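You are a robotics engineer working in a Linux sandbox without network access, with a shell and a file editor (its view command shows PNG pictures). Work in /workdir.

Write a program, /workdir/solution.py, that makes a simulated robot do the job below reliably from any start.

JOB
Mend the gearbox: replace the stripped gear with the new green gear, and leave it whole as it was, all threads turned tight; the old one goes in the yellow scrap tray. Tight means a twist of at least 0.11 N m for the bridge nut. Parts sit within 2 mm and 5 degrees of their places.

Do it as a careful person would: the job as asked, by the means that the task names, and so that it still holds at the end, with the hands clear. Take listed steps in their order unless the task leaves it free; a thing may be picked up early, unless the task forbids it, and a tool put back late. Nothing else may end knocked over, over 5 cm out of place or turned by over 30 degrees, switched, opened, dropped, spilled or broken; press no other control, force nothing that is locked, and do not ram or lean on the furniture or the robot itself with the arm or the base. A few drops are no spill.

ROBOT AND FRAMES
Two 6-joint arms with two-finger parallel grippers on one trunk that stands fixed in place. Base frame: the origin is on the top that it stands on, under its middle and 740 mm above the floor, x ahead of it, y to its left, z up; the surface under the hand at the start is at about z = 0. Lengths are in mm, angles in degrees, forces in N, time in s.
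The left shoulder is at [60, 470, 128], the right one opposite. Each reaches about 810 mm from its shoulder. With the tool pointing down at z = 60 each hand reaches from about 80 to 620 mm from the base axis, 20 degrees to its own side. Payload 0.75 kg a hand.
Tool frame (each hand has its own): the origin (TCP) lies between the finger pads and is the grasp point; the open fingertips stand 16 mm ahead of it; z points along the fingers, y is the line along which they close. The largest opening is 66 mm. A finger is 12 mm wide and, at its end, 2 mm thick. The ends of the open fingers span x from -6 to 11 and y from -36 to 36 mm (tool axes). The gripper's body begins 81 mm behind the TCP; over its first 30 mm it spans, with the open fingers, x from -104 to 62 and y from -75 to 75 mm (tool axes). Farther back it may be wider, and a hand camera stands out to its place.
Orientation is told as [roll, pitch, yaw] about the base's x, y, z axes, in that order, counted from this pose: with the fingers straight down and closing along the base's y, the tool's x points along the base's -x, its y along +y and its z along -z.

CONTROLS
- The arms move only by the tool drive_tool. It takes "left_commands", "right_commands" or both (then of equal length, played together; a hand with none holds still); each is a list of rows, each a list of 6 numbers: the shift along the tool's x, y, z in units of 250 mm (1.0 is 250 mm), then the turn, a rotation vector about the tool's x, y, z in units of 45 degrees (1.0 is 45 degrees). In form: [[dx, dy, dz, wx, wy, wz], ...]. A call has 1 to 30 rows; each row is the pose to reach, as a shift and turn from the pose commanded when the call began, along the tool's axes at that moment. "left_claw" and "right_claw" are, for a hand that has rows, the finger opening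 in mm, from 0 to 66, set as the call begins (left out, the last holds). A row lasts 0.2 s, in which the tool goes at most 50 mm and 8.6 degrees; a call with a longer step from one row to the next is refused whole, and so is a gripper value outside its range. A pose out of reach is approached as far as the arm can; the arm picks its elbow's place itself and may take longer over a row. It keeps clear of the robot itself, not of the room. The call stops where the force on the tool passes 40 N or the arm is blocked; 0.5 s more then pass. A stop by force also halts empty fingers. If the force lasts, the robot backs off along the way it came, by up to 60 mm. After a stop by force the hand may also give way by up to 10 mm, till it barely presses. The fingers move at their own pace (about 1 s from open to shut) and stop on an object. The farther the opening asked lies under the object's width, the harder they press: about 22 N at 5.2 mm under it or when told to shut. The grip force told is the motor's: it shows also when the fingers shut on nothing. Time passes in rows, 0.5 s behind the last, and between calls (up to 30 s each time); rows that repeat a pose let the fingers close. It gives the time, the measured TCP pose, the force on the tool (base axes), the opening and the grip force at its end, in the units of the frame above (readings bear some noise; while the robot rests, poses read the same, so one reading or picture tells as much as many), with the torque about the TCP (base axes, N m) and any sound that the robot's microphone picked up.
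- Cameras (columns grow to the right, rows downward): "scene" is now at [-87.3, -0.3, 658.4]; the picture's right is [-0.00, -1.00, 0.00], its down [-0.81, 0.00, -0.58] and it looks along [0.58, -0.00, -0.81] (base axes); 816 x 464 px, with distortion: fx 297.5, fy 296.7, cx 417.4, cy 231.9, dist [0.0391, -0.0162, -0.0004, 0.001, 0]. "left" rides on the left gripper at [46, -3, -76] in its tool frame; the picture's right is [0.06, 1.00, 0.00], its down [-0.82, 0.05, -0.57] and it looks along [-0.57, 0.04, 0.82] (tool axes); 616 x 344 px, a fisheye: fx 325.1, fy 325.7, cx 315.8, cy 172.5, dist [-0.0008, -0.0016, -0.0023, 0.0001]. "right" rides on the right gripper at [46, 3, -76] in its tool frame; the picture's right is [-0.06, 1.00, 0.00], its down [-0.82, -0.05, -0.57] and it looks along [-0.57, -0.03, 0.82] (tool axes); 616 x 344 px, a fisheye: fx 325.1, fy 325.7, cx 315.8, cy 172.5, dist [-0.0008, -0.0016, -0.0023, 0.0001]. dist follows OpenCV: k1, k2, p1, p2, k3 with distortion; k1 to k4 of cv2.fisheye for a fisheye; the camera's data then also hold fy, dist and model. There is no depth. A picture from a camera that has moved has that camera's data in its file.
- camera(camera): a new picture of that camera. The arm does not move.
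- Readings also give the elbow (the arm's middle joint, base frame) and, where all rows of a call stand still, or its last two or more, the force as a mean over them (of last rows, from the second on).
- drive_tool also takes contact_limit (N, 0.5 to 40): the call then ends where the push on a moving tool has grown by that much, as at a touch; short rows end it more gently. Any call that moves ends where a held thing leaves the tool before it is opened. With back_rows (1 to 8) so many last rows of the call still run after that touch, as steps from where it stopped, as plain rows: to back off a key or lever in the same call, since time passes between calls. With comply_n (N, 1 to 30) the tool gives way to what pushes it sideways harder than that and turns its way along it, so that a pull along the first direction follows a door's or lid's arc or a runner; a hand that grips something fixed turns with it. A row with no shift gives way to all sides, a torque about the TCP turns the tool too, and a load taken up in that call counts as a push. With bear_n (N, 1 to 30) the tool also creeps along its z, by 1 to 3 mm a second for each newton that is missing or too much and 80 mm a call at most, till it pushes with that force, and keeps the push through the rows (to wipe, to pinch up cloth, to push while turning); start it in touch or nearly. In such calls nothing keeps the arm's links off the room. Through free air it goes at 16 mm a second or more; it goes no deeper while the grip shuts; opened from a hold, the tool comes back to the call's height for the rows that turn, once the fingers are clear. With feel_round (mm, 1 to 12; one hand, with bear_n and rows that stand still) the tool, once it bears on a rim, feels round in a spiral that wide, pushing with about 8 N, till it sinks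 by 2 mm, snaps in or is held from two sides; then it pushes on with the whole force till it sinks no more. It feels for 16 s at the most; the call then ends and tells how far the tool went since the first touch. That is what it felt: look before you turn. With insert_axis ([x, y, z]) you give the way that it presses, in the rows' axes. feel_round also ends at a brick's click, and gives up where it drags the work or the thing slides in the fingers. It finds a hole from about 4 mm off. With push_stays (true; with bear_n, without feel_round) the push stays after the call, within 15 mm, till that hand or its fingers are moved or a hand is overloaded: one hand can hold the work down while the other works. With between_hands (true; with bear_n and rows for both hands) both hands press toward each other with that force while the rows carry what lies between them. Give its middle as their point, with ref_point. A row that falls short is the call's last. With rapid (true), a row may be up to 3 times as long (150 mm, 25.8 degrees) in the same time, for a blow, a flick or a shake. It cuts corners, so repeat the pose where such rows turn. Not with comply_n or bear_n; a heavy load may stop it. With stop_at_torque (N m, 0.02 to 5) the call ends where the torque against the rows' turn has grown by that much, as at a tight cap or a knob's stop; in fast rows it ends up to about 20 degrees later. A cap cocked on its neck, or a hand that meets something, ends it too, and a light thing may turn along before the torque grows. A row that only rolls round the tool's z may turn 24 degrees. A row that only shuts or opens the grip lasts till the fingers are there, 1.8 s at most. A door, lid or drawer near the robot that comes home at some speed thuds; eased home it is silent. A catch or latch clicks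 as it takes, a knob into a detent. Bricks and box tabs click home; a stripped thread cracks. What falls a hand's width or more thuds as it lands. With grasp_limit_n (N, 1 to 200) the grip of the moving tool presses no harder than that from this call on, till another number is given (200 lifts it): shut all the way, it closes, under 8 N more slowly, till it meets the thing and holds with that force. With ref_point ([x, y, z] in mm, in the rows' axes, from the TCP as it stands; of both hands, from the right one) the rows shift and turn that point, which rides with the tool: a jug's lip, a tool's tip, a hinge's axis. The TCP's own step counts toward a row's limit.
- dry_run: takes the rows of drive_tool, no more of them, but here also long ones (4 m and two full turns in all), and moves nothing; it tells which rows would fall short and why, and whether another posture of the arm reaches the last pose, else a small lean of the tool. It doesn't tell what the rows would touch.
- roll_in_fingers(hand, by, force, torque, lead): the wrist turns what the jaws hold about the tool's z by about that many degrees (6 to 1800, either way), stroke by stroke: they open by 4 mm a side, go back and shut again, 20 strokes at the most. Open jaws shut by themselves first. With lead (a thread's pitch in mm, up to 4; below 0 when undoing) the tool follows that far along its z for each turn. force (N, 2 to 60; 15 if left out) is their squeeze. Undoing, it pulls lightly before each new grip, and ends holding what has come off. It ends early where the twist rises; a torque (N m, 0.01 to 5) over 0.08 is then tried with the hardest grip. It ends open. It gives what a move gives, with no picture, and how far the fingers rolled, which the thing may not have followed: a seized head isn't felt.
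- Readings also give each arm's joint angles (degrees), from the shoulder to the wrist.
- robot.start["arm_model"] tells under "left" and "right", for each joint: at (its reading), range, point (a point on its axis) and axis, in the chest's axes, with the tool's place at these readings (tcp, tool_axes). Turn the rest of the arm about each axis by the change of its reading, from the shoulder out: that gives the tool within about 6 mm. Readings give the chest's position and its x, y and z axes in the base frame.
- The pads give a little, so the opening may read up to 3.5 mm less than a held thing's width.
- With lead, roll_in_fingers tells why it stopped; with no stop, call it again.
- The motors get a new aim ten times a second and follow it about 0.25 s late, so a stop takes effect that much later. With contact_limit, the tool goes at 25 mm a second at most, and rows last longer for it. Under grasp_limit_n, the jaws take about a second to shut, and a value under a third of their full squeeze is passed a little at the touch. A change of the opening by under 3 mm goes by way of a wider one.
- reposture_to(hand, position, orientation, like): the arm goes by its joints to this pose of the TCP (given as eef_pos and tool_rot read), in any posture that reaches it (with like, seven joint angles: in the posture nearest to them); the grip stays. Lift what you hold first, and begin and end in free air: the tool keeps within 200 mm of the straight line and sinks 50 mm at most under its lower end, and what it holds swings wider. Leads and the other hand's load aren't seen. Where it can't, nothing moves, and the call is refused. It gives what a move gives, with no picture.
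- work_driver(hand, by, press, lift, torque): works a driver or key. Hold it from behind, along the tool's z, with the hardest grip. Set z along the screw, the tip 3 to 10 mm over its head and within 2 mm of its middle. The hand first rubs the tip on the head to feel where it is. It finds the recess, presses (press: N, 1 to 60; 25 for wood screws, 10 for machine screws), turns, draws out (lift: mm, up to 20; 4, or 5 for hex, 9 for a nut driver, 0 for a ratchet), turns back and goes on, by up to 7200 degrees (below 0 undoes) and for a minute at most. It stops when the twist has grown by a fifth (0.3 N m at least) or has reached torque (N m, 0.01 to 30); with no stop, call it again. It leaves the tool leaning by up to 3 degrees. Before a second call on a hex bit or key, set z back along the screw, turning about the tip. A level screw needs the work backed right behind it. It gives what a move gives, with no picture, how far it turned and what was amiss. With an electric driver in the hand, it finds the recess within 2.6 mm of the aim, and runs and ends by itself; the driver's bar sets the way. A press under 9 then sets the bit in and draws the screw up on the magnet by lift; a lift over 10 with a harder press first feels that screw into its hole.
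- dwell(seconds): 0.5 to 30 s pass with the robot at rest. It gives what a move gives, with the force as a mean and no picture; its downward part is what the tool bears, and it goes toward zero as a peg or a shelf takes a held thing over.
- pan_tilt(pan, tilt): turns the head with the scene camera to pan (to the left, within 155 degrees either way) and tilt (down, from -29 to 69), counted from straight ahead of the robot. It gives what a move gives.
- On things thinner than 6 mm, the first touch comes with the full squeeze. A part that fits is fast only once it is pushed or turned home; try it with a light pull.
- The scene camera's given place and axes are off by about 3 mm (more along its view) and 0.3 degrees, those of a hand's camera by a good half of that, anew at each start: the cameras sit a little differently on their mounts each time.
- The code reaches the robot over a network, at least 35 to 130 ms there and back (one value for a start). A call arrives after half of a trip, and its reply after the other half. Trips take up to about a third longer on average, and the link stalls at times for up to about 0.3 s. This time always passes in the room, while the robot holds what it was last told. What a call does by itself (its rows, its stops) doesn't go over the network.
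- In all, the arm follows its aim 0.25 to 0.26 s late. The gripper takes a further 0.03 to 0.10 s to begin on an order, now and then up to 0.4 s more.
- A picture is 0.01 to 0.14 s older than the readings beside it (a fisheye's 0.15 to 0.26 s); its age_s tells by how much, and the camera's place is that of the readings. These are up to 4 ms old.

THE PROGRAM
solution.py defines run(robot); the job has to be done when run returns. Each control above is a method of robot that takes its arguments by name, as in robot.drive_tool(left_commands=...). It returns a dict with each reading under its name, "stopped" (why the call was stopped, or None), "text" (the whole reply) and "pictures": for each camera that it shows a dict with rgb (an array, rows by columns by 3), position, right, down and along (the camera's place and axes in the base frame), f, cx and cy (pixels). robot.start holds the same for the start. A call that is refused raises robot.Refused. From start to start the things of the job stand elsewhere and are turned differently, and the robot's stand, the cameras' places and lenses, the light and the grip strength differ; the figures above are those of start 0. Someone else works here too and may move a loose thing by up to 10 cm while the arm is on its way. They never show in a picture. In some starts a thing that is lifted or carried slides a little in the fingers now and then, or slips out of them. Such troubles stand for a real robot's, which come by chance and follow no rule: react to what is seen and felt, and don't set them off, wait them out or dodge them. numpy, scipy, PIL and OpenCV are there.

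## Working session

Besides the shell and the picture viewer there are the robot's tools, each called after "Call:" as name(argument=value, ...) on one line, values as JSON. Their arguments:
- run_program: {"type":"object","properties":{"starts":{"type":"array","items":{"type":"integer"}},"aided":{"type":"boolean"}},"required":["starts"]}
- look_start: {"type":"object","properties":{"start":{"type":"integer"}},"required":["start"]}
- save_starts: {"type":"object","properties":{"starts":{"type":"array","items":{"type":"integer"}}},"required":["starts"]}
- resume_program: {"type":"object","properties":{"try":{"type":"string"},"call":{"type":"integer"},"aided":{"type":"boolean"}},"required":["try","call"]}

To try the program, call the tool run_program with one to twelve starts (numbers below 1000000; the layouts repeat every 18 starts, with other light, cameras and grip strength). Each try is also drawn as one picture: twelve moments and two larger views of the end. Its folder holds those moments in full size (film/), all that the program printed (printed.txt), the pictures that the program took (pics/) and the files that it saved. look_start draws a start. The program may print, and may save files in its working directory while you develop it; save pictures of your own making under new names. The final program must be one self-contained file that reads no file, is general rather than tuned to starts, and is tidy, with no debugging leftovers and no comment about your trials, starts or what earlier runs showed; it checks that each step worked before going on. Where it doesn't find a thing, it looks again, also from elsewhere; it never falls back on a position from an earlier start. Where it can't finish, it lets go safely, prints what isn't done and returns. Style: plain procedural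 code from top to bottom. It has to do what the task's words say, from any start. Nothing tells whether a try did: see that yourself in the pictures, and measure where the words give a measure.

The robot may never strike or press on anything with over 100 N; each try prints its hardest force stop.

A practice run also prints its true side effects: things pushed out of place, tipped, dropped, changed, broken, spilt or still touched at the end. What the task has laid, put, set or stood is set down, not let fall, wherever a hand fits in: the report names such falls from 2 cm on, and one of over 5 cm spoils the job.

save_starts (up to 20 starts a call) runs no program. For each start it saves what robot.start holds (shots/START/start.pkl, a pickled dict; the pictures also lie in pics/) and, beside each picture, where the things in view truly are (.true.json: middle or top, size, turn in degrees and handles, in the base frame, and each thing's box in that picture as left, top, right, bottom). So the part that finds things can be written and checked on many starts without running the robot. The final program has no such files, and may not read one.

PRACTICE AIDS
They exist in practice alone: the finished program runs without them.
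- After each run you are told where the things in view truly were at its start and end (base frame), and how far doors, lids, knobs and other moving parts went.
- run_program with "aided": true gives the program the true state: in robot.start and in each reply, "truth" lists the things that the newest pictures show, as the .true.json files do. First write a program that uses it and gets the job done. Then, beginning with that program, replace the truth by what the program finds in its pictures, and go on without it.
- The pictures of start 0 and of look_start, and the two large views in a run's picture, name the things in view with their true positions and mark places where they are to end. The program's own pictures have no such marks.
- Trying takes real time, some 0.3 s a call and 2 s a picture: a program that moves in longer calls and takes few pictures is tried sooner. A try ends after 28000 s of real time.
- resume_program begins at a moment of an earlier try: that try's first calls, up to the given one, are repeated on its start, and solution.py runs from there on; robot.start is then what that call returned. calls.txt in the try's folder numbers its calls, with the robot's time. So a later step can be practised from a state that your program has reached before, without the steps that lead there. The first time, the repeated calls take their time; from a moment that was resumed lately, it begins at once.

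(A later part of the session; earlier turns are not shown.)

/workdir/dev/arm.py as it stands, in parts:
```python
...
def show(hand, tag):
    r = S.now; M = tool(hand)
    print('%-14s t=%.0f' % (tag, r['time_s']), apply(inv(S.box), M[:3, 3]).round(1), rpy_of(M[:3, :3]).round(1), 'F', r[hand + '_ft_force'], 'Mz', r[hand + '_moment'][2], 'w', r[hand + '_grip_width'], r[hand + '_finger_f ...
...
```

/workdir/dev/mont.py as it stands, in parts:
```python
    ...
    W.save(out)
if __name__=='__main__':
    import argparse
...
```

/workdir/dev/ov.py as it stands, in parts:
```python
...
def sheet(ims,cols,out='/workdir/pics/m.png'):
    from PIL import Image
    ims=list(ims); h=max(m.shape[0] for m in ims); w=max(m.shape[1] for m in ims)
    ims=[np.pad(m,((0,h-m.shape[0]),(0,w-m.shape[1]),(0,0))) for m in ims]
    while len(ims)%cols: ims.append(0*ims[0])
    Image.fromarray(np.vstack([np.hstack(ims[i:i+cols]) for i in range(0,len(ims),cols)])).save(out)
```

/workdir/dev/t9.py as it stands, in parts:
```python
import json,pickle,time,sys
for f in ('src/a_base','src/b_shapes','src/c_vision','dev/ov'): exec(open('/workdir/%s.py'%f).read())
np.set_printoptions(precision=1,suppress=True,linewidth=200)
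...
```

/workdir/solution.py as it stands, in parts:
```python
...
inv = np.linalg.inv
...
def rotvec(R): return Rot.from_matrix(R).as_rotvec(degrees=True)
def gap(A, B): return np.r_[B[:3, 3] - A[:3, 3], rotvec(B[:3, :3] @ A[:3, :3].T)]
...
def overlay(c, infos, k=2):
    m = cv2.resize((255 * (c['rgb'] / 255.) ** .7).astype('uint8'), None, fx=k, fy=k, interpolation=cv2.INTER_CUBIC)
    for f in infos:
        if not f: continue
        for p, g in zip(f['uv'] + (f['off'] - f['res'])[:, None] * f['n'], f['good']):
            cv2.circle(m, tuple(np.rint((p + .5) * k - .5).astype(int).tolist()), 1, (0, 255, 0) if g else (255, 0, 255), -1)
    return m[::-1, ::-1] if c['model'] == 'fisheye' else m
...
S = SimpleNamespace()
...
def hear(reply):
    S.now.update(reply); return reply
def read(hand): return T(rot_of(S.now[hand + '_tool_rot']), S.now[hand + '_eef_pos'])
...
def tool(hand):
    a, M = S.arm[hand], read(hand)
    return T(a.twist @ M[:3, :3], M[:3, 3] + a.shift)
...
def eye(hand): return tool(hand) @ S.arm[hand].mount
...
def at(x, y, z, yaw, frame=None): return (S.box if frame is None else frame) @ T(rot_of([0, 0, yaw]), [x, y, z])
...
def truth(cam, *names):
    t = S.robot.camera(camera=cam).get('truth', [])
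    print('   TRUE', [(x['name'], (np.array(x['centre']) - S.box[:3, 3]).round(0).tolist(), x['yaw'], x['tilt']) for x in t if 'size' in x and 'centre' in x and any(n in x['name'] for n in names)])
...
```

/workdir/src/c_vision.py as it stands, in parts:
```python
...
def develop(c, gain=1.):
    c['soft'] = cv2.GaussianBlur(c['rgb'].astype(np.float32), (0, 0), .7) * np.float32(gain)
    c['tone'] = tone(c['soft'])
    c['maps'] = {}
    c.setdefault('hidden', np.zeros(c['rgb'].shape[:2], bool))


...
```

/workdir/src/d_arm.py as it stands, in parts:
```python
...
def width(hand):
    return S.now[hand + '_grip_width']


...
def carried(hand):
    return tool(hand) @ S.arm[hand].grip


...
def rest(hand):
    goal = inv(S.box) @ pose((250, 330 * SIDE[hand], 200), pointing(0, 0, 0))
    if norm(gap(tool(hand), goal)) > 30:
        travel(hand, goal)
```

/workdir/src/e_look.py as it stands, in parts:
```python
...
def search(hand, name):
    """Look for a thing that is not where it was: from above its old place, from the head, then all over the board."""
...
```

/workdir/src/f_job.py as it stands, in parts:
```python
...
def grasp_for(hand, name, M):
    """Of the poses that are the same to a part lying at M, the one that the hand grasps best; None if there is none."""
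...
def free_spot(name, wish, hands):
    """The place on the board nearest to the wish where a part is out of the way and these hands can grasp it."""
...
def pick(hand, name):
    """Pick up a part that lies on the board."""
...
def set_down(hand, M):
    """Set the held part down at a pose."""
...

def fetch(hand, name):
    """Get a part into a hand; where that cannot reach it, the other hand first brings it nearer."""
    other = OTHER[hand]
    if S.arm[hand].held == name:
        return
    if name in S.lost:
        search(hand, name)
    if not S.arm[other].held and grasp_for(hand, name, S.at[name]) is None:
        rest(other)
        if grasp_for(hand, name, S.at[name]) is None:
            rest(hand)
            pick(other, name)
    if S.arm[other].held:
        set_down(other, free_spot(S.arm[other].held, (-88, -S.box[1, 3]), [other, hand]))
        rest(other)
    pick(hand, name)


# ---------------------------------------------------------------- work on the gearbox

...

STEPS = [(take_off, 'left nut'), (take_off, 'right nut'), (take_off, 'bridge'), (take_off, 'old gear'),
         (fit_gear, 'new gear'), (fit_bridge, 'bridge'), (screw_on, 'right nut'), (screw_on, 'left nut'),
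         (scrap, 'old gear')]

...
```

```bash
cd /workdir && python3 - <<'E'
s=open('src/f_job.py').read()
a=s.index("def fetch("); b=s.index("# ---------------------------------------------------------------- work on")
s=s[:a]+'''def bring_near(name, hand='right'):
    """Where a hand cannot get at a part, the other one moves it to where it can."""
    other = OTHER[hand]
    if name in S.lost:
        search(hand, name)
    if name in S.at and grasp_for(hand, name, S.at[name]) is None:
        rest(other)
        if grasp_for(hand, name, S.at[name]) is None:
            rest(hand)
            pick(other, name)
    if S.arm[other].held:
        set_down(other, free_spot(name, (-88, -S.box[1, 3]), [other, hand]))
        rest(other)


def fetch(hand, name):
    if S.arm[hand].held != name:
        bring_near(name, hand)
        pick(hand, name)


'''+s[b:]
s=s.replace('''STEPS = [(take_off, 'left nut'), (take_off, 'right nut'), (take_off, 'bridge'), (take_off, 'old gear'),
         (fit_gear, 'new gear'), (fit_bridge, 'bridge'), (screw_on, 'right nut'), (screw_on, 'left nut'),
         (scrap, 'old gear')]''','''STEPS = [(bring_near, 'new gear'), (take_off, 'left nut'), (take_off, 'right nut'), (take_off, 'bridge'),
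         (take_off, 'old gear'), (fit_gear, 'new gear'), (fit_bridge, 'bridge'), (screw_on, 'right nut'),
         (screw_on, 'left nut'), (scrap, 'old gear')]''')
open('src/f_job.py','w').write(s)
E
cat > dev/hooks.py <<'E'


# ================================================================ DEBUG
import os, pickle, traceback, builtins
np.set_printoptions(precision=1, suppress=True, linewidth=220)
D = SimpleNamespace(calls=0, depth=0, log=None, pics=[], truth={})
def note(*a):
    if D.log is None: D.log = open('trace.txt', 'w')
    print('%4d %4.0fs' % (D.calls, S.now.get('time_s', 0) if hasattr(S, 'now') else 0), ' ' * D.depth, *a, file=D.log); D.log.flush()
def short(M): return '%s%s' % (M[:3, 3].round(1) + 0, (rotvec(M[:3, :3]).round(1) + 0))
def rpy(M):
    R = M[:3, :3] @ np.diag([-1., 1, -1]); yaw = np.degrees(np.arctan2(R[1, 0], R[0, 0])); z = -M[:3, 2]
    return '%s tilt%s yaw %.1f' % (M[:3, 3].round(1) + 0, np.degrees(np.arcsin(z[:2])).round(1) + 0, yaw)
class Wrapped:
    def __init__(s, r): s.r = r; s.Refused = r.Refused; s.start = r.start
    def __getattr__(s, n):
        def f(**k):
            D.calls += 1
            r = getattr(s.r, n)(**k)
            if n == 'camera':
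                r['pictures'][k['camera']]['call'] = D.calls
                t = [x for x in r.get('truth', []) if 'size' in x and 'centre' in x]
                for x in t:
                    if x['name'] == 'gearbox frame' and 'box' not in D.truth: D.truth['box'] = np.array(x['centre']) * [1, 1, 0]
                now = [(x['name'], (np.array(x['centre']) - D.truth.get('box', 0)).round().astype(int).tolist(), x['yaw'], x['tilt']) for x in t]
                new = [x for x in now if x not in D.truth.setdefault(x[0], [])[-2 if 'nut' in x[0] else -1:]]
                for x in new: D.truth[x[0]].append(x)
                if new: note('TRUE', '; '.join('%s %s y%.0f t%.0f' % x for x in new))
            elif r.get('stopped') or 'sound' in r.get('text', '') or 'heard' in r.get('text', ''):
                note('REPLY', [l for l in r['text'].split('\n') if not l.startswith(('left', 'right', 'chest', 'head', 'time'))])
            return r
        return f
def state(hand):
    n = S.now; a = S.arm[hand]
    return '%s F%s Mz %.2f w %.1f' % (rpy(tool(hand)), np.array(n[hand + '_ft_force']), n[hand + '_moment'][2], width(hand)) + (' held %s' % short(carried(hand)) if a.held else '')
def traced(name, after=None, enter=False):
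    f = globals()[name]
    def g(*a, **k):
        words = [x if isinstance(x, str) else round(float(x), 1) for x in a if isinstance(x, (str, int, float))]
        if enter: note('>', name, *words)
        D.depth += 1
        try: r = f(*a, **k)
        finally: D.depth -= 1
        if after: note(name, *words, '->', after(r, *a))
        return r
    globals()[name] = g
for n in 'steady pick set_down search unscrew pull_off thread_on come_over rest bring_near'.split(): traced(n, enter=True)
for n in 'travel settle fingers take let_go lower stroke'.split(): traced(n, lambda r, h, *a: ('' if r is None else str(r) + ' ') + state(h))
traced('sight', lambda r, h, c: '%s %s err %s' % (r, D.last, S.arm[h].error + 0))
traced('inspect', lambda r, h, c: '%s %s off %s' % (r, D.last, gap(np.eye(4), inv(S.arm[h].grip) @ inv(PARTS[S.arm[h].held].grasp)) + 0))
traced('locate', lambda r, h, c, n, *a: '%s %s %s' % (r, D.last, short(S.at[n]) if n in S.at else ''))
_move = move
def move(hand, goal, *a, **k):
    _move(hand, goal, *a, **k)
    if k.get('touch'): note('touch', state(hand))
_spin = spin
def spin(hand, angle, *a, **k):
    r = _spin(hand, angle, *a, **k)
    if abs(angle) < 20: note('spin', angle, state(hand))
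    return r
_track = track
def track(c, shape, guesses, others, slack, search=0, pivot=np.zeros(3)):
    r = _track(c, shape, guesses, others, slack, search, pivot)
    D.last = '%.2f/%d' % r[1:]
    D.pics.append(dict(call=c.get('call', 0), c={k: v for k, v in c.items() if k not in ('soft', 'tone', 'maps', 'rgb', 'hidden')}, hidden=np.packbits(c['hidden']), gain=c['soft'].mean((0, 1)) / c['rgb'].mean((0, 1)),
                       shape=shape, guesses=guesses, others=others, slack=slack, search=search, pivot=pivot, result=r))
    return r
def mark(i):
    d = {k: v for k, v in vars(S).items() if k != 'robot'}
    d['now'] = {k: v for k, v in d['now'].items() if k != 'pictures'}
    hear(S.robot.dwell(seconds=.5))
    pickle.dump((D.calls, d, D.truth), open('mark%d.pkl' % i, 'wb')); note('MARK', i, 'call', D.calls)
def stepped(i, f):
    def g(name):
        if i < FIRST: return
        if i > LAST: raise SystemExit
        if not getattr(D, 'marked', {}).get(i): mark(i); D.marked = {i: 1}
        note('STEP', i, f.__name__, name)
        try: return f(name)
        except Setback as e: note('SETBACK', e); raise
    return g
STEPS = [(stepped(i, f), n) for i, (f, n) in enumerate(STEPS)]
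_begin, _run = begin, run
def begin(robot):
    if not RESUME: return _begin(robot)
    D.calls, d, D.truth = pickle.load(open(RESUME, 'rb')); vars(S).update(d); S.robot = robot; hear(robot.start)
def run(robot):
    try: _run(Wrapped(robot))
    except SystemExit: pass
    except Exception: note(traceback.format_exc()); print(traceback.format_exc())
    finally: pickle.dump(D.pics, open('tracks.pkl', 'wb'))
    print('time %.0f calls %d' % (S.now['time_s'], D.calls))
E
cat > dev/build.py <<'E'
"""build.py [clean] | [first last [run folder]]"""
import sys,glob
parts=[open(f).read().rstrip('\n') for f in sorted(glob.glob('/workdir/src/*.py'))]
s='\n\n\n'.join(parts)+'\n'
a=sys.argv[1:]
if a[:1]!=['clean']:
    first,last=(int(a[0]),int(a[1])) if a else (0,99)
    resume=glob.glob('/workdir/runs/%s*/mark%d.pkl'%(a[2],first))[0] if len(a)>2 else None
    s+='\nFIRST, LAST, RESUME = %d, %d, %r\n'%(first,last,resume)+open('/workdir/dev/hooks.py').read()
    if resume:
        import pickle; print(resume,'call',pickle.load(open(resume,'rb'))[0])
open('/workdir/solution.py','w').write(s); compile(s,'solution.py','exec')
E
cat > dev/show.py <<'E'
"""show.py run call [call...] [-c cols] : overlays of the tracks on those pictures"""
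import sys,glob,pickle
from PIL import Image
for f in ('src/a_base','src/b_shapes','src/c_vision','dev/ov'): exec(open('/workdir/%s.py'%f).read())
def load(run):
    d=glob.glob('/workdir/runs/%s*'%run)[0]; return d,pickle.load(open(d+'/tracks.pkl','rb'))
def pic(d,t):
    f=glob.glob(d+'/pics/%03d_*.png'%t['call']); f=[x for x in f if ('scene' in x)==(t['c']['model']!='fisheye')][0]
    c=dict(t['c']); c['rgb']=np.array(Image.open(f).convert('RGB')); h,w=c['rgb'].shape[:2]
    c['hidden']=np.unpackbits(t['hidden'])[:h*w].reshape(h,w)>0; develop(c,t['gain']); return c
if __name__=='__main__':
    import argparse
    a=argparse.ArgumentParser(); a.add_argument('run'); a.add_argument('calls',type=int,nargs='+'); a.add_argument('-c',type=int,default=3); a.add_argument('-s',type=float,default=1.5); a.add_argument('-w',type=int,default=340); a=a.parse_args()
    d,T=load(a.run); ims=[]
    for n in a.calls:
        ts=[t for t in T if t['call']==n]; c=pic(d,ts[0]); last={}
        for t in ts: last[(len(t['shape']),t['shape'][0].colour)]=t
        m=overlay(c,[(t['shape'],t['result'][0],t['others']) for t in last.values()],a.s)
        k=max(0,int((m.shape[1]-a.w*a.s)/2)); m=np.ascontiguousarray(m[:,k:m.shape[1]-k]); cv2.putText(m,'%d '%n+' '.join('%.2f/%d'%t['result'][1:] for t in last.values()),(4,14),0,.5,(0,255,255)); ims.append(m)
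    sheet(ims,min(a.c,len(ims)))
E
python3 dev/build.py; wc solution.py
```

```text
 1277  7573 54736 solution.py
```

Call:
run_program(starts=[1], aided=true)

```text
start 1: the program ran to its end; ended at 461 s after 309 calls; force stops 0; side effects: gb frame is still touched; gb bridge is still touched; picture: runs/022_start1/film.png
truly, at the start (base frame, mm): blue gear middle [350.0, -13.0, 62.0], turned -90.0 degrees; green gear middle [336.0, -252.0, 30.0], turned -56.0 degrees; white gear middle [350.0, -81.0, 77.0], turned -90.0 degrees; bearing bridge middle [350.0, -40.0, 88.0], turned -90.0 degrees; bridge nut middle [350.0, 50.0, 91.0], turned -90.0 degrees; bridge nut middle [350.0, -130.0, 91.0], turned -90.0 degrees; output pulley middle [350.0, -81.0, 99.0], turned -90.0 degrees; stripped gear middle [350.0, -47.0, 66.0], turned -90.0 degrees; yellow scrap tray top [435.0, 175.0, 22.0], turned -90.0 degrees; motor pinion middle [350.0, 22.0, 59.0], turned to 0.0 degrees (shut 0.0, open 360.0); gearbox frame middle [350.0, -40.0, 56.0], turned -90.0 degrees; yellow scrap tray middle [435.0, 175.0, 29.0], turned -90.0 degrees; cream project board middle [365.0, -40.0, 16.0], turned -90.0 degrees; gearbox leaflet middle [635.0, -40.0, 133.0], turned -90.0 degrees
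truly, at the end (base frame, mm): blue gear middle [350.0, -12.0, 62.0], turned -90.0 degrees; green gear middle [350.0, -47.0, 66.0], turned -61.0 degrees; white gear middle [349.0, -79.0, 123.0], turned -95.0 degrees; bearing bridge middle [349.0, -38.0, 141.0], turned -90.0 degrees; bridge nut middle [261.0, 96.0, 24.0], turned 72.0 degrees; bridge nut middle [261.0, -176.0, 24.0], turned 80.0 degrees; output pulley middle [349.0, -79.0, 144.0], turned -95.0 degrees; stripped gear middle [261.0, 2.0, 30.0], turned -135.0 degrees; motor pinion middle [351.0, 22.0, 59.0], turned to -0.0 degrees (shut 0.0, open 360.0); gearbox frame middle [351.0, -39.0, 56.0], turned -90.0 degrees; cream project board middle [365.0, -40.0, 16.0], turned -90.0 degrees; yellow scrap tray middle [435.0, 175.0, 29.0], turned -90.0 degrees; gearbox leaflet middle [635.0, -40.0, 133.0], turned -90.0 degrees
truly, parts that move: motor pinion turns from 0 (shut) to 360 (open) degrees: 0 at the start, 0 to 0 on the way, -0 at the end
Setback: the fingers did not get hold of the left nut
Setback: the right hand does not see the gearbox
Setback: the right hand does not see the gearbox
Setback: the right hand does not see the gearbox
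Not done
time 461 calls 309
```

```bash
cd /workdir && grep -v -E "^ *[0-9]+ +[0-9]+s +(settle|fingers)" runs/022_start1/trace.txt | cut -c1-190 | awk 'NR<=62'
```

```text
   0    0s  > rest left
   2    5s   travel left -> [-105.2  366.9  198.2] tilt[0.  0.5] yaw -0.0 F[ 2.4 -0.8  0.6] Mz -0.04 w 66.0
   3    6s  MARK 0 call 3
   3    6s  STEP 0 bring_near new gear
   4    7s  MARK 1 call 4
   4    7s  STEP 1 take_off left nut
   4    7s  > steady right
   6   12s   travel right 66.0 -> [ -0.1 -90.  169. ] tilt[0.3 0.2] yaw 90.0 F[0.1 1.3 1.7] Mz -0.07 w 66.0
   7   12s   TRUE blue gear [0, 27, 62] y-90 t0; green gear [-14, -212, 30] y-56 t0; white gear [0, -41, 77] y-90 t0; bearing bridge [0, 0, 88] y-90 t0; bridge nut [0, 90, 91] y-90 t0; bridg
   7   12s   sight right -> True 0.84/404 err [0.2 1.7 2.7 2.4 1.9 2.9]
   9   16s   travel right 42.0 -> [   0.  -117.   134.5] tilt[  0.3 -50.2] yaw 89.7 F[1.5 0.4 2.2] Mz 0.01 w 42.0
  10   16s   sight right -> True 0.89/170 err [ 8.4 -2.6  7.2  1.9 -2.   0. ]
  14   20s   sight right -> True 0.74/96 err [ 9.2 -2.4  6.8  1.9 -2.1  0. ]
  18   26s   touch [  4.  -87.9  73.4] tilt[ -0.8 -51.7] yaw 89.2 F[-0.3  0.1 12. ] Mz 0.04 w 42.0
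  18   26s  > unscrew left left nut
  18   26s   > come_over left 28.0
  20   31s    travel left 28.0 -> [  0.2  91.2 139.3] tilt[ 0.  -0.5] yaw -90.0 F[ 0.3 -1.1  1.3] Mz 0.05 w 28.0
  21   31s    sight left -> True 0.61/147 err [ 4.4  5.7  1.9 -0.2  0.6  2. ]
  23   33s    sight left -> True 0.53/134 err [ 4.2  5.5  1.6 -0.2  0.6  2.1]
  35   46s  SETBACK the fingers did not get hold of the left nut
  35   46s  STEP 1 take_off left nut
  35   46s  > steady right
  35   46s  > unscrew left left nut
  35   46s   > come_over left 28.0
  38   52s    travel left 28.0 -> [ -3.5  85.  137.9] tilt[0.6 0. ] yaw -91.4 F[ 5.  -6.4  0.7] Mz -0.03 w 28.0
  39   52s    TRUE blue gear [-1, 28, 62] y-90 t0; white gear [-1, -41, 77] y-90 t0; bearing bridge [0, 1, 88] y-90 t0; bridge nut [-1, 91, 91] y-89 t0; bridge nut [0, -89, 91] y-90 t0; outp
  39   52s    sight left -> True 0.60/189 err [ 5.   5.3  1.9 -0.2  0.5  2. ]
  44   56s    sight left -> True 0.58/165 err [ 4.8  5.1  1.7 -0.2  0.5  2.1]
  52   69s   stroke left left nut 1.0 -> (np.float64(299.5), None) [  0.5  91.4 105.6] tilt[ 0.1 -0.2] yaw 96.8 F[ 2.3 -2.   0.4] Mz -0.05 w 17.5
  57   80s   stroke left left nut 1.0 -> (np.float64(299.5), None) [  0.1  90.  106.2] tilt[0.  0.1] yaw 96.4 F[ 1.3 -0.3 -2.1] Mz -0.06 w 18.2
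  63   91s   stroke left left nut 1.0 -> (np.float64(299.29999999999995), None) [  0.7  91.4 107. ] tilt[ 0.  -0.2] yaw 96.5 F[ 3.7 -5.1  3. ] Mz -0.09 w 18.5
  68  102s   stroke left left nut 1.0 -> (np.float64(299.1), None) [  0.2  91.2 107.2] tilt[0.2 0.1] yaw 95.6 F[ 1. -2.  0.] Mz -0.05 w 17.5
  74  113s   stroke left left nut 1.0 -> (np.float64(299.5), None) [  0.2  91.5 109. ] tilt[ 0.  -0.3] yaw 96.7 F[-0.4  2.2 -0.6] Mz -0.02 w 18.8
  79  124s   stroke left left nut 1.0 -> (np.float64(299.5), None) [  1.2  90.2 107.8] tilt[-0.1  0.1] yaw 95.9 F[ 0.4  1.  -1.7] Mz -0.06 w 17.6
  85  135s   stroke left left nut 1.0 -> (np.float64(299.3), None) [  0.5  91.8 109. ] tilt[ 0.2 -0.4] yaw 96.9 F[-2.   5.6 -0.2] Mz -0.06 w 18.6
  92  147s   stroke left left nut 1.0 -> (np.float64(299.6), None) [  0.6  90.4 110.6] tilt[-0.1  0.1] yaw 96.5 F[ 0.3 -1.2  0.5] Mz -0.06 w 18.1
  97  157s   stroke left left nut 1.0 -> (np.float64(299.2), None) [  1.6  90.5 109.3] tilt[-0.1 -0.1] yaw 96.6 F[ 2.1 -2.8  1. ] Mz -0.06 w 17.5
  98  158s   take left left nut -> [  1.6  90.5 109.3] tilt[-0.1 -0.1] yaw 96.8 F[-0.5  0.1 -0.6] Mz 0.04 w 17.5 held [ 0. 90. 90.][  0.   0. 180.]
  99  160s   touch [  1.1  91.2 113.8] tilt[ 0.  -0.3] yaw 96.8 F[ 0.5 -0.1 -2.4] Mz 0.01 w 17.5 held [-0.5 90.8 94.5][  0.2  -0.3 180. ]
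 100  160s   TRUE blue gear [0, 27, 62] y-90 t0; white gear [0, -42, 77] y-90 t0; bearing bridge [0, 0, 88] y-90 t0; bridge nut [0, 90, 102] y72 t0; bridge nut [0, -90, 91] y-90 t0; output p
 100  160s   sight left -> True 0.68/61 err [ 5.7  5.1  1.6 -0.1  0.8  2.5]
 101  161s  > set_down left
 104  165s   travel left -> [-87.9 140.   69.7] tilt[-0.4  0.1] yaw 96.7 F[ 0.4 -1.4  1.4] Mz -0.01 w 17.5 held [-89.3 139.5  50.4][ -0.3   0.2 180. ]
 105  165s   TRUE bridge nut [-89, 139, 57] y72 t1
 105  165s   inspect left -> True 0.89/25 off [  -0.4    1.5   -1.5    0.     0.6 -173.1]
 108  169s   touch [-87.8 137.2  36.3] tilt[-0.2  0.5] yaw 96.8 F[0.1 0.  2.6] Mz 0.02 w 17.5 held [-88.2 138.6  17.8][ -0.3   0.1 179.9]
 109  170s   let_go left 30.5 -> [-86.3 138.2  36.3] tilt[-0.2  0.4] yaw 96.9 F[ 0.6 -1.1 -0.4] Mz 0.02 w 30.5
 111  172s   TRUE bridge nut [-89, 136, 24] y72 t0
 111  172s   locate left left nut 35.0 -> True 0.98/50 [-89.8 138.8  18.2][   0.3   -0.1 -179.8]
 112  173s  MARK 2 call 112
 112  173s  STEP 2 take_off right nut
 112  173s  > steady left
 116  184s   travel left 42.0 -> [ -0.4 117.6 136.6] tilt[ 0.  50.2] yaw -89.6 F[ 3.1 -2.9 -1.2] Mz 0.05 w 41.5
 117  184s   TRUE bridge nut [0, -90, 91] y-90 t0
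 117  184s   sight left -> True 0.82/165 err [ 5.7  7.1  1.9 -0.3  1.6  1.6]
 121  187s   sight left -> True 0.83/104 err [ 6.   6.3  1.5 -0.5  1.6  1.8]
 123  191s   touch [ 2.3 88.5 72.4] tilt[-0.4 51.3] yaw -90.0 F[-0.3 -0.6  9.2] Mz -0.04 w 41.5
 123  191s  > unscrew right right nut
 123  191s   > come_over right 28.0
 126  196s    travel right 28.0 -> [  2.3 -89.5 142.2] tilt[-0.2 -0.1] yaw 90.1 F[1.3 0.4 1.1] Mz 0.01 w 28.0
 127  196s    sight right -> True 0.72/200 err [0.1 2.4 3.1 2.4 1.9 2.7]
 129  198s    sight right -> True 0.66/126 err [0.1 1.8 2.4 2.4 1.9 2.6]
```

```bash
cd /workdir && awk '$1>=23 && $1<=38' runs/022_start1/trace.txt | cut -c1-170; grep -v -E "^ *[0-9]+ +[0-9]+s +(settle|fingers|stroke)" runs/022_start1/trace.txt | awk '$1>=180' | cut -c1-200 | sed 's/np.float64//'
```

```text
  23   33s    sight left -> True 0.53/134 err [ 4.2  5.5  1.6 -0.2  0.6  2.1]
  26   36s    settle left 1.0 -> [  0.3  89.9 122.1] tilt[-0.1  0. ] yaw -90.0 F[ 3.2 -4.2 -0.1] Mz -0.02 w 28.0
  29   39s    settle left 0.9 2.0 -> [  0.5  90.3 101.8] tilt[ 0.3 -0.2] yaw -89.8 F[ 4.3 -5.2  0.4] Mz -0.04 w 28.0
  33   44s    settle left 0.9 3.0 -> [ 16.7 100.3 106.5] tilt[-0.7 -0.3] yaw 160.7 F[ 5.1  3.3 -4.3] Mz 0.14 w 27.6
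  34   45s    fingers left 0.0 -> [ 11.8  91.3 111.4] tilt[-0.6  0.9] yaw 159.0 F[ 0.5 -0.8 -1.3] Mz 0.04 w 0.0
  35   46s    fingers left 28.0 -> [  6.   86.7 115.2] tilt[0.2 1.4] yaw 157.6 F[-2.8  5.7 -1. ] Mz 0.04 w 28.0
  35   46s  SETBACK the fingers did not get hold of the left nut
  35   46s  STEP 1 take_off left nut
  35   46s  > steady right
  35   46s  > unscrew left left nut
  35   46s   > come_over left 28.0
  38   52s    travel left 28.0 -> [ -3.5  85.  137.9] tilt[0.6 0. ] yaw -91.4 F[ 5.  -6.4  0.7] Mz -0.03 w 28.0
 183  298s   take right right nut -> [  0.9 -89.9 110.3] tilt[ 0.  -0.2] yaw -155.5 F[-0.8  1.  -0.7] Mz -0.08 w 18.1 held [  0. -90.  90.][0. 0. 0.]
 184  299s   touch [  0.7 -90.4 115.3] tilt[ 0.1 -0.1] yaw -155.5 F[-1.4  0.1 -2.6] Mz 0.03 w 18.1 held [ -0.2 -90.5  95. ][-0.1  0.   0. ]
 185  299s   TRUE blue gear [0, 28, 62] y-90 t0; white gear [0, -41, 77] y-93 t0; bearing bridge [0, 1, 88] y-90 t0; bridge nut [0, -90, 101] y80 t0; output pulley [0, -41, 99] y-93 t0; stripped gear 
 185  299s   sight right -> True 0.67/50 err [1.3 0.7 2.5 2.2 1.7 2.4]
 186  301s  > set_down right
 189  305s   travel right -> [ -86.6 -138.3   71.2] tilt[-0.4 -0.5] yaw -155.1 F[0.7 0.8 1. ] Mz 0.02 w 18.1 held [ -87.4 -138.3   50.9][ 0.3 -0.4  0.4]
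 190  305s   TRUE bridge nut [-89, 136, 24] y72 t0; bridge nut [-89, -137, 57] y81 t0
 190  305s   inspect right -> True 1.00/30 off [  2.1   0.8  -0.6   0.   -0.3 114.3]
 193  309s   touch [ -86.4 -138.1   38.8] tilt[-0.3 -0.5] yaw -155.6 F[-0.3 -1.1 11.2] Mz -0.02 w 18.1 held [ -88.3 -138.7   19.3][ 0.3 -0.2  0.1]
 194  310s   let_go right 31.1 -> [ -86.7 -137.7   37.1] tilt[-0.2 -0.4] yaw -155.6 F[ 3.2  3.6 -1.1] Mz -0.01 w 31.1
 196  312s   TRUE bridge nut [-89, -136, 24] y80 t0
 196  312s   locate right right nut 35.0 -> True 0.96/48 [ -87.6 -136.8   19.3][ 0.3 -0.1  0. ]
 197  313s  MARK 3 call 197
 197  313s  STEP 3 take_off bridge
 197  313s  > steady left
 197  313s  > pull_off right bridge 132.0
 197  313s   > come_over right 44.0
 201  325s    travel right 44.0 -> [  0.7 -10.6 128.5] tilt[  0.1 -15. ] yaw -90.0 F[1.3 2.  2.7] Mz 0.06 w 44.2
 202  325s    TRUE bridge nut [-89, 136, 24] y72 t0
 202  325s    sight right -> True 0.76/219 err [2.9 1.  4.4 1.9 0.5 2.6]
 206  329s    sight right -> True 0.70/164 err [3.4 0.6 4.1 2.  0.5 2.4]
 211  335s   take right bridge -> [  0.4 -11.6  94.7] tilt[ -0.3 -15.3] yaw -89.7 F[3.2 3.4 3. ] Mz -0.01 w 25.4 held [ 0.  0. 81.][0. 0. 0.]
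 213  339s   TRUE white gear [-1, -43, 116] y-93 t1; bearing bridge [-1, -2, 134] y-90 t1; output pulley [-1, -43, 138] y-93 t1; stripped gear [0, -7, 66] y-90 t0; gearbox frame [0, 0, 56] y-90 t0
 213  339s   inspect right -> True 0.86/31 off [ 0.1  0.7 -0.3  0.1 -0.3 -0. ]
 213  339s   sight right -> True 0.86/60 err [3.3 0.6 4.3 2.  0.5 2.4]
 213  339s  > set_down right
 216  343s   travel right -> [ 87.8 -47.2  82.5] tilt[-0.3 -5.5] yaw -90.0 F[0.1 1.  1.2] Mz -0.03 w 25.4 held [ 87.8 -38.   67.7][-9.6  0.1 -0.1]
 217  343s   TRUE white gear [88, -79, 62] y-93 t9; bearing bridge [88, -36, 73] y-90 t9; output pulley [88, -76, 83] y-93 t9
 217  343s   inspect right -> True 1.00/46 off [ 0.1  0.7 -0.4 -0.2 -0.3 -0.1]
 219  347s   touch [ 88.8 -48.2  54. ] tilt[-0.6 -5. ] yaw -89.8 F[0.4 1.  6.7] Mz -0.02 w 25.4 held [ 88.9 -39.   39.2][-9.7 -0.3  0.1]
 220  348s   let_go right 38.4 -> [ 87.1 -48.8  51.2] tilt[-0.2 -4.6] yaw -89.9 F[ 0.7  0.6 -0.9] Mz -0.03 w 38.4
 222  349s   TRUE white gear [88, -80, 42] y-93 t11; bearing bridge [88, -37, 44] y-90 t11; output pulley [88, -76, 63] y-93 t11
 222  349s   locate right bridge 35.0 -> True 1.00/84 [ 88.6 -40.2  40.2][-10.1  -0.4  -0.2]
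 223  350s  MARK 4 call 223
 223  350s  STEP 4 take_off old gear
 223  350s  > steady left
 223  350s  > pull_off right old gear 98.0
 223  350s   > come_over right 66.0
 226  354s    travel right 66.0 -> [  1.4 -10.3 111.9] tilt[ -0.5 -15. ] yaw -89.9 F[0.5 0.5 1. ] Mz 0.02 w 66.0
 227  354s    sight right -> True 0.74/201 err [3.4 0.7 4.3 2.  0.4 2.3]
 229  355s    sight right -> True 0.73/288 err [3.6 1.2 3.8 2.  0.2 2.1]
 235  362s   take right old gear -> [  0.5 -10.5  74.7] tilt[  0.  -15.1] yaw -89.9 F[ 0.5 -0.2  0.3] Mz 0.04 w 49.6 held [ 0.  -7.1 54. ][0. 0. 0.]
 237  366s   TRUE blue gear [0, 27, 62] y-90 t0; stripped gear [-1, -8, 106] y-89 t0
 237  366s   inspect right -> True 0.70/109 off [ 0.1  0.6 -0.   0.2  0.1 -0.7]
 237  366s   sight right -> True 0.68/58 err [3.7 1.3 3.9 2.  0.3 2.2]
 237  366s  > set_down right
 242  382s   travel right -> [-88.3  38.5  71.8] tilt[-11.2 -10.5] yaw -135.6 F[0.4 1.3 1.6] Mz -0.01 w 49.6 held [-86.2  40.4  51.4][  0.1  -0.5 -45. ]
 243  382s   TRUE stripped gear [-88, 40, 61] y-135 t2
 243  382s   inspect right -> True 0.72/149 off [ 0.1  0.4  0.1 -0.4  0.1 -0.8]
 246  386s   touch [-89.7  40.5  40.9] tilt[-10.8 -11. ] yaw -135.8 F[0.2 0.9 7.8] Mz 0.04 w 49.6 held [-87.7  42.7  20.4][  0.9  -0.1 -44.9]
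 247  387s   let_go right 62.6 -> [-90.2  40.1  38.4] tilt[-10.7 -10.9] yaw -135.7 F[ 0.7  1.2 -0.8] Mz 0.02 w 62.6
 249  389s   TRUE stripped gear [-89, 42, 30] y-135 t0
 249  389s   locate right old gear 35.0 -> True 0.72/188 [-87.2  44.8  20. ][  1.   -0.1 -45.1]
 250  390s  MARK 5 call 250
 250  390s  STEP 5 fit_gear new gear
 250  390s  > bring_near new gear right
 250  390s  > pick right new gear
 255  405s   travel right 66.0 -> [ -17.  -214.1   85.7] tilt[  0.3 -16. ] yaw -89.8 F[-0.1  1.5  2.8] Mz 0.02 w 65.6
 256  405s   TRUE white gear [88, -80, 42] y-94 t11; output pulley [88, -76, 63] y-94 t11
 256  405s   locate right new gear 35.0 -> True 0.89/243 [ -15.3 -213.1   18. ][ 0.  -0.1  5.2]
 260  408s   locate right new gear 15.0 -> True 0.90/238 [ -15.4 -213.1   18.2][-0.2 -0.1  5.4]
 265  414s   take right new gear -> [ -16.2 -216.3   37.9] tilt[  1.5 -14.6] yaw -84.3 F[-1.1  0.4  0.1] Mz -0.02 w 49.6 held [ -15.4 -213.1   18.2][-0.2 -0.1  5.4]
 267  416s   TRUE green gear [-18, -212, 54] y-55 t0
 267  416s   inspect right -> True 0.84/176 off [-0.   1.1 -1.3  0.1  0.  -0. ]
 267  416s  > steady left
 270  421s  travel right -> [ -0.7 -11.9 120.5] tilt[  0.1 -14.4] yaw -90.2 F[-4.2 -5.2 -2.4] Mz 0.05 w 49.4 held [ -0.7  -9.9 101.3][-0.8  0.1 -0.2]
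 271  421s  TRUE green gear [-1, -9, 113] y-60 t1
 271  421s  inspect right -> True 0.81/126 off [ 0.1  1.4 -1.   0.4 -0.1 -0.1]
 271  421s  sight right -> True 0.73/61 err [3.7 1.3 4.1 1.9 0.3 2.3]
 271  421s  > thread_on right new gear 90.0 84.5
 274  423s   TRUE green gear [1, -5, 101] y-60 t1
 274  423s   inspect right -> True 0.79/107 off [ 0.1  1.5 -0.9  0.6 -0.1 -0. ]
 274  423s   sight right -> True 0.81/105 err [3.8 1.3 4.2 1.9 0.3 2.3]
 279  430s    touch [ 0.5 -8.9 96.3] tilt[ -0.2 -16. ] yaw -90.2 F[1.  0.1 2.7] Mz 0.00 w 49.4 held [ 0.4 -6.8 76.9][ 0.4  0.  -0.2]
 279  430s   lower right new gear 76.5 0.0 0.0 -> 76.88661874619945 [ 0.5 -8.9 96.3] tilt[ -0.2 -16. ] yaw -90.2 F[1.  0.1 2.7] Mz 0.00 w 49.4 held [ 0.4 -6.8 76.9][ 0.4  0.  -0.2]
 280  433s   touch [ 0.4 -9.3 73.3] tilt[ -0.2 -15.9] yaw -90.1 F[-1.4 -3.1  7. ] Mz 0.01 w 49.4 held [ 0.3 -7.2 53.9][ 0.3  0.  -0.1]
 280  433s  lower right new gear 51.0 -> 53.88294475581445 [ 0.4 -9.3 73.3] tilt[ -0.2 -15.9] yaw -90.1 F[-1.4 -3.1  7. ] Mz 0.01 w 49.4 held [ 0.3 -7.2 53.9][ 0.3  0.  -0.1]
 281  434s  let_go right 66.0 -> [ 0.8 -8.8 72.3] tilt[ -0.3 -16. ] yaw -90.0 F[ 0.2  1.2 -0.2] Mz -0.01 w 66.0
 283  437s  MARK 6 call 283
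 283  437s  STEP 6 fit_bridge bridge
 283  437s  > bring_near bridge right
 283  437s  > pick right bridge
 286  440s   travel right 44.0 -> [ 87.1 -49.9 102.8] tilt[-0.5 -5.6] yaw -90.4 F[1.8 0.2 0.5] Mz -0.04 w 44.0
 287  440s   TRUE blue gear [0, 28, 62] y-90 t0; green gear [0, -7, 66] y-61 t0; gearbox frame [1, 1, 56] y-90 t0
 287  440s   locate right bridge 35.0 -> True 0.98/92 [ 89.5 -38.9  39.7][-10.2  -0.4  -0.5]
 289  442s   locate right bridge 15.0 -> True 0.99/86 [ 89.2 -39.2  39.7][-10.5  -0.6  -0.3]
 295  448s   take right bridge -> [ 88.8 -48.6  53.4] tilt[-0.5 -4.5] yaw -90.3 F[1.3 1.  0.3] Mz -0.04 w 25.4 held [ 89.2 -39.2  39.7][-10.5  -0.6  -0.3]
 297  450s   TRUE white gear [86, -82, 55] y-95 t11; bearing bridge [86, -38, 64] y-90 t11; output pulley [86, -78, 76] y-95 t11
 297  450s   inspect right -> True 1.00/40 off [ 0.1  0.7 -1.4  0.6  0.2 -0.2]
 297  450s  > steady left
 300  454s  travel right -> [  0.8 -11.  148. ] tilt[ -0.3 -15.6] yaw -90.4 F[4.4 4.9 0.3] Mz -0.05 w 25.4 held [  0.9   0.7 136.1][ 0.  -0.4 -0.3]
 301  454s  TRUE white gear [0, -39, 124] y-95 t0; bearing bridge [0, 3, 142] y-90 t0; output pulley [0, -39, 146] y-95 t0
 301  454s  inspect right -> True 0.85/33 off [-0.1  0.7 -1.6  0.5  0.2 -0.1]
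 301  454s  sight right -> False 0.77/27 err [3.8 1.3 4.2 1.9 0.3 2.3]
 301  454s  SETBACK the right hand does not see the gearbox
 301  454s  STEP 6 fit_bridge bridge
 301  454s  > steady left
 304  458s  travel right -> [  0.3 -10.4 151.4] tilt[ -0.1 -15.7] yaw -90.0 F[2.  2.9 0.6] Mz -0.02 w 25.4 held [  0.4   1.3 139.7][ 0.2 -0.3  0.1]
 305  458s  TRUE white gear [0, -38, 128] y-94 t0; bearing bridge [0, 3, 146] y-90 t0; output pulley [0, -38, 149] y-94 t0
 305  458s  inspect right -> True 1.00/24 off [-0.1  0.7 -1.6  0.4  0.2 -0.1]
 305  458s  sight right -> False 0.12/7 err [3.8 1.3 4.2 1.9 0.3 2.3]
 305  458s  SETBACK the right hand does not see the gearbox
 305  458s  STEP 6 fit_bridge bridge
 305  458s  > steady left
 308  461s  travel right -> [ -0.2 -11.2 146.4] tilt[  0.  -15.7] yaw -90.2 F[0.9 1.5 1.9] Mz -0.04 w 25.4 held [ -0.1   0.6 134.7][ 0.2 -0.1  0. ]
 309  461s  TRUE white gear [-1, -39, 123] y-95 t0; bearing bridge [-1, 2, 141] y-90 t0; output pulley [-1, -39, 144] y-95 t0
 309  461s  inspect right -> True 1.00/21 off [-0.1  0.7 -1.6  0.4  0.2 -0.1]
 309  461s  sight right -> False 0.05/3 err [3.8 1.3 4.2 1.9 0.3 2.3]
 309  461s  SETBACK the right hand does not see the gearbox
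```

```bash
cd /workdir && python3 dev/show.py 022 213 301 305 23 202 274 -c 3 -s 1.5 -w 380
```

```text
Traceback (most recent call last):
  File "/workdir/dev/show.py", line 16, in <module>
    ts=[t for t in T if t['call']==n]; c=pic(d,ts[0]); last={}
                                         ~~~^^^^^^^^^
  File "/workdir/dev/show.py", line 8, in pic
    f=glob.glob(d+'/pics/%03d_*.png'%t['call']); f=[x for x in f if ('scene' in x)==(t['c']['model']!='fisheye')][0]
                                                   ~~~~~~~~~~~~~~~~~~~~~~~~~~~~~~~~~~~~~~~~~~~~~~~~~~~~~~~~~~~~~~^^^
IndexError: list index out of range
```

View /workdir/pics/m.png

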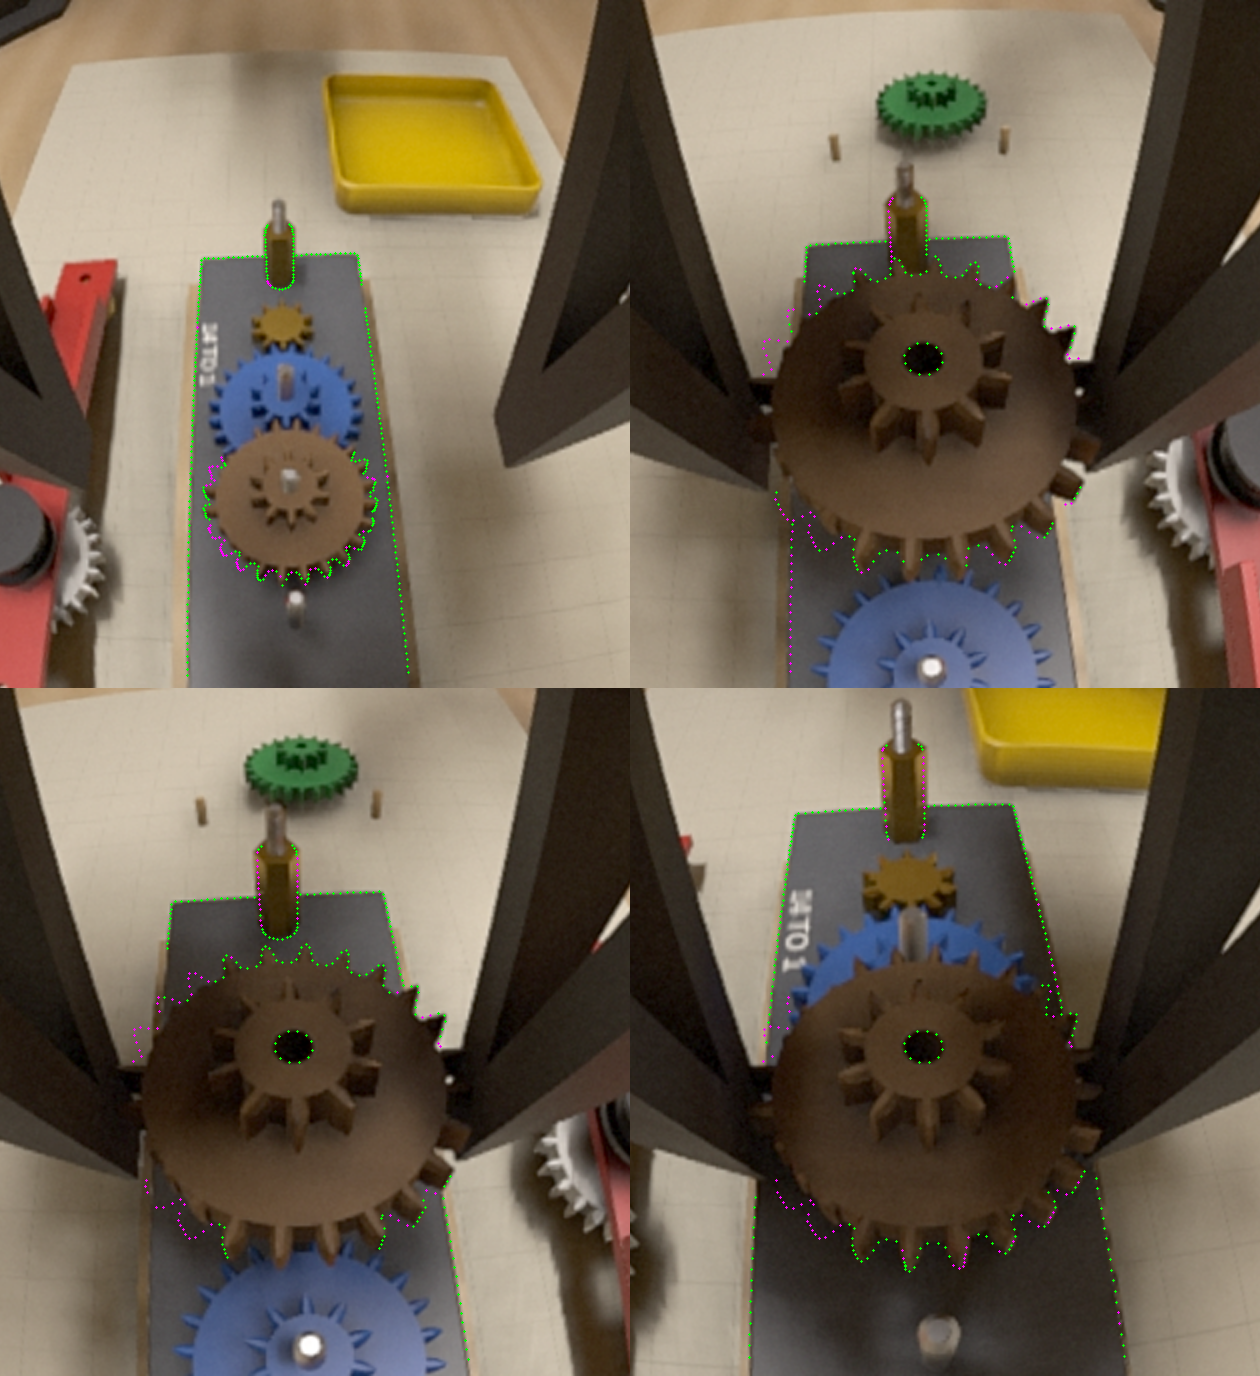

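```bash
cd /workdir && ls runs/022_start1/pics | grep png | tr '\n' ' '; head -12 runs/022_start1/calls.txt | cut -c1-150
```

```text
000_left.png 000_right.png 000_scene.png 009_right.png 012_right.png 017_right.png 026_left.png 028_left.png 048_left.png 053_left.png 125_left.png 130_left.png 137_left.png 144_left.png 148_left.png 155_right.png 157_right.png 221_right.png 226_right.png 232_right.png 239_right.png 243_right.png 251_right.png 255_right.png 261_right.png 266_right.png 268_right.png 276_right.png 283_right.png 290_right.png 297_right.png 301_right.png 309_right.png 313_right.png 316_right.png 330_right.png 332_right.png 340_right.png 344_right.png 349_right.png 353_right.png 1 3.5 s drive_tool
2 4.6 s drive_tool
3 5.7 s dwell
4 6.8 s dwell
5 10.4 s drive_tool
6 12.1 s drive_tool
7 12.1 s camera
8 15.3 s drive_tool
9 16.5 s drive_tool
10 16.6 s camera
11 18.1 s drive_tool
12 19.1 s drive_tool
```

```bash
cd /workdir && python3 - <<'E'
s=open('dev/show.py').read()
s=s.replace('''    f=glob.glob(d+'/pics/%03d_*.png'%t['call']); f=[x for x in f if ('scene' in x)==(t['c']['model']!='fisheye')][0]
''','''    cams=[int(l.split()[0]) for l in open(d+'/calls.txt') if 'camera' in l]
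    fs=sorted((x for x in glob.glob(d+'/pics/*.png')),key=lambda x:int(x.split('/')[-1].split('_')[0]))
    f=fs[cams.index(t['call'])-len(cams)] if t['call'] else d+'/pics/000_scene.png'
''')
open('dev/show.py','w').write(s)
E
python3 dev/show.py 022 213 301 305 23 202 274 -c 3 -s 1.5 -w 380
```

```text
(no output)
```

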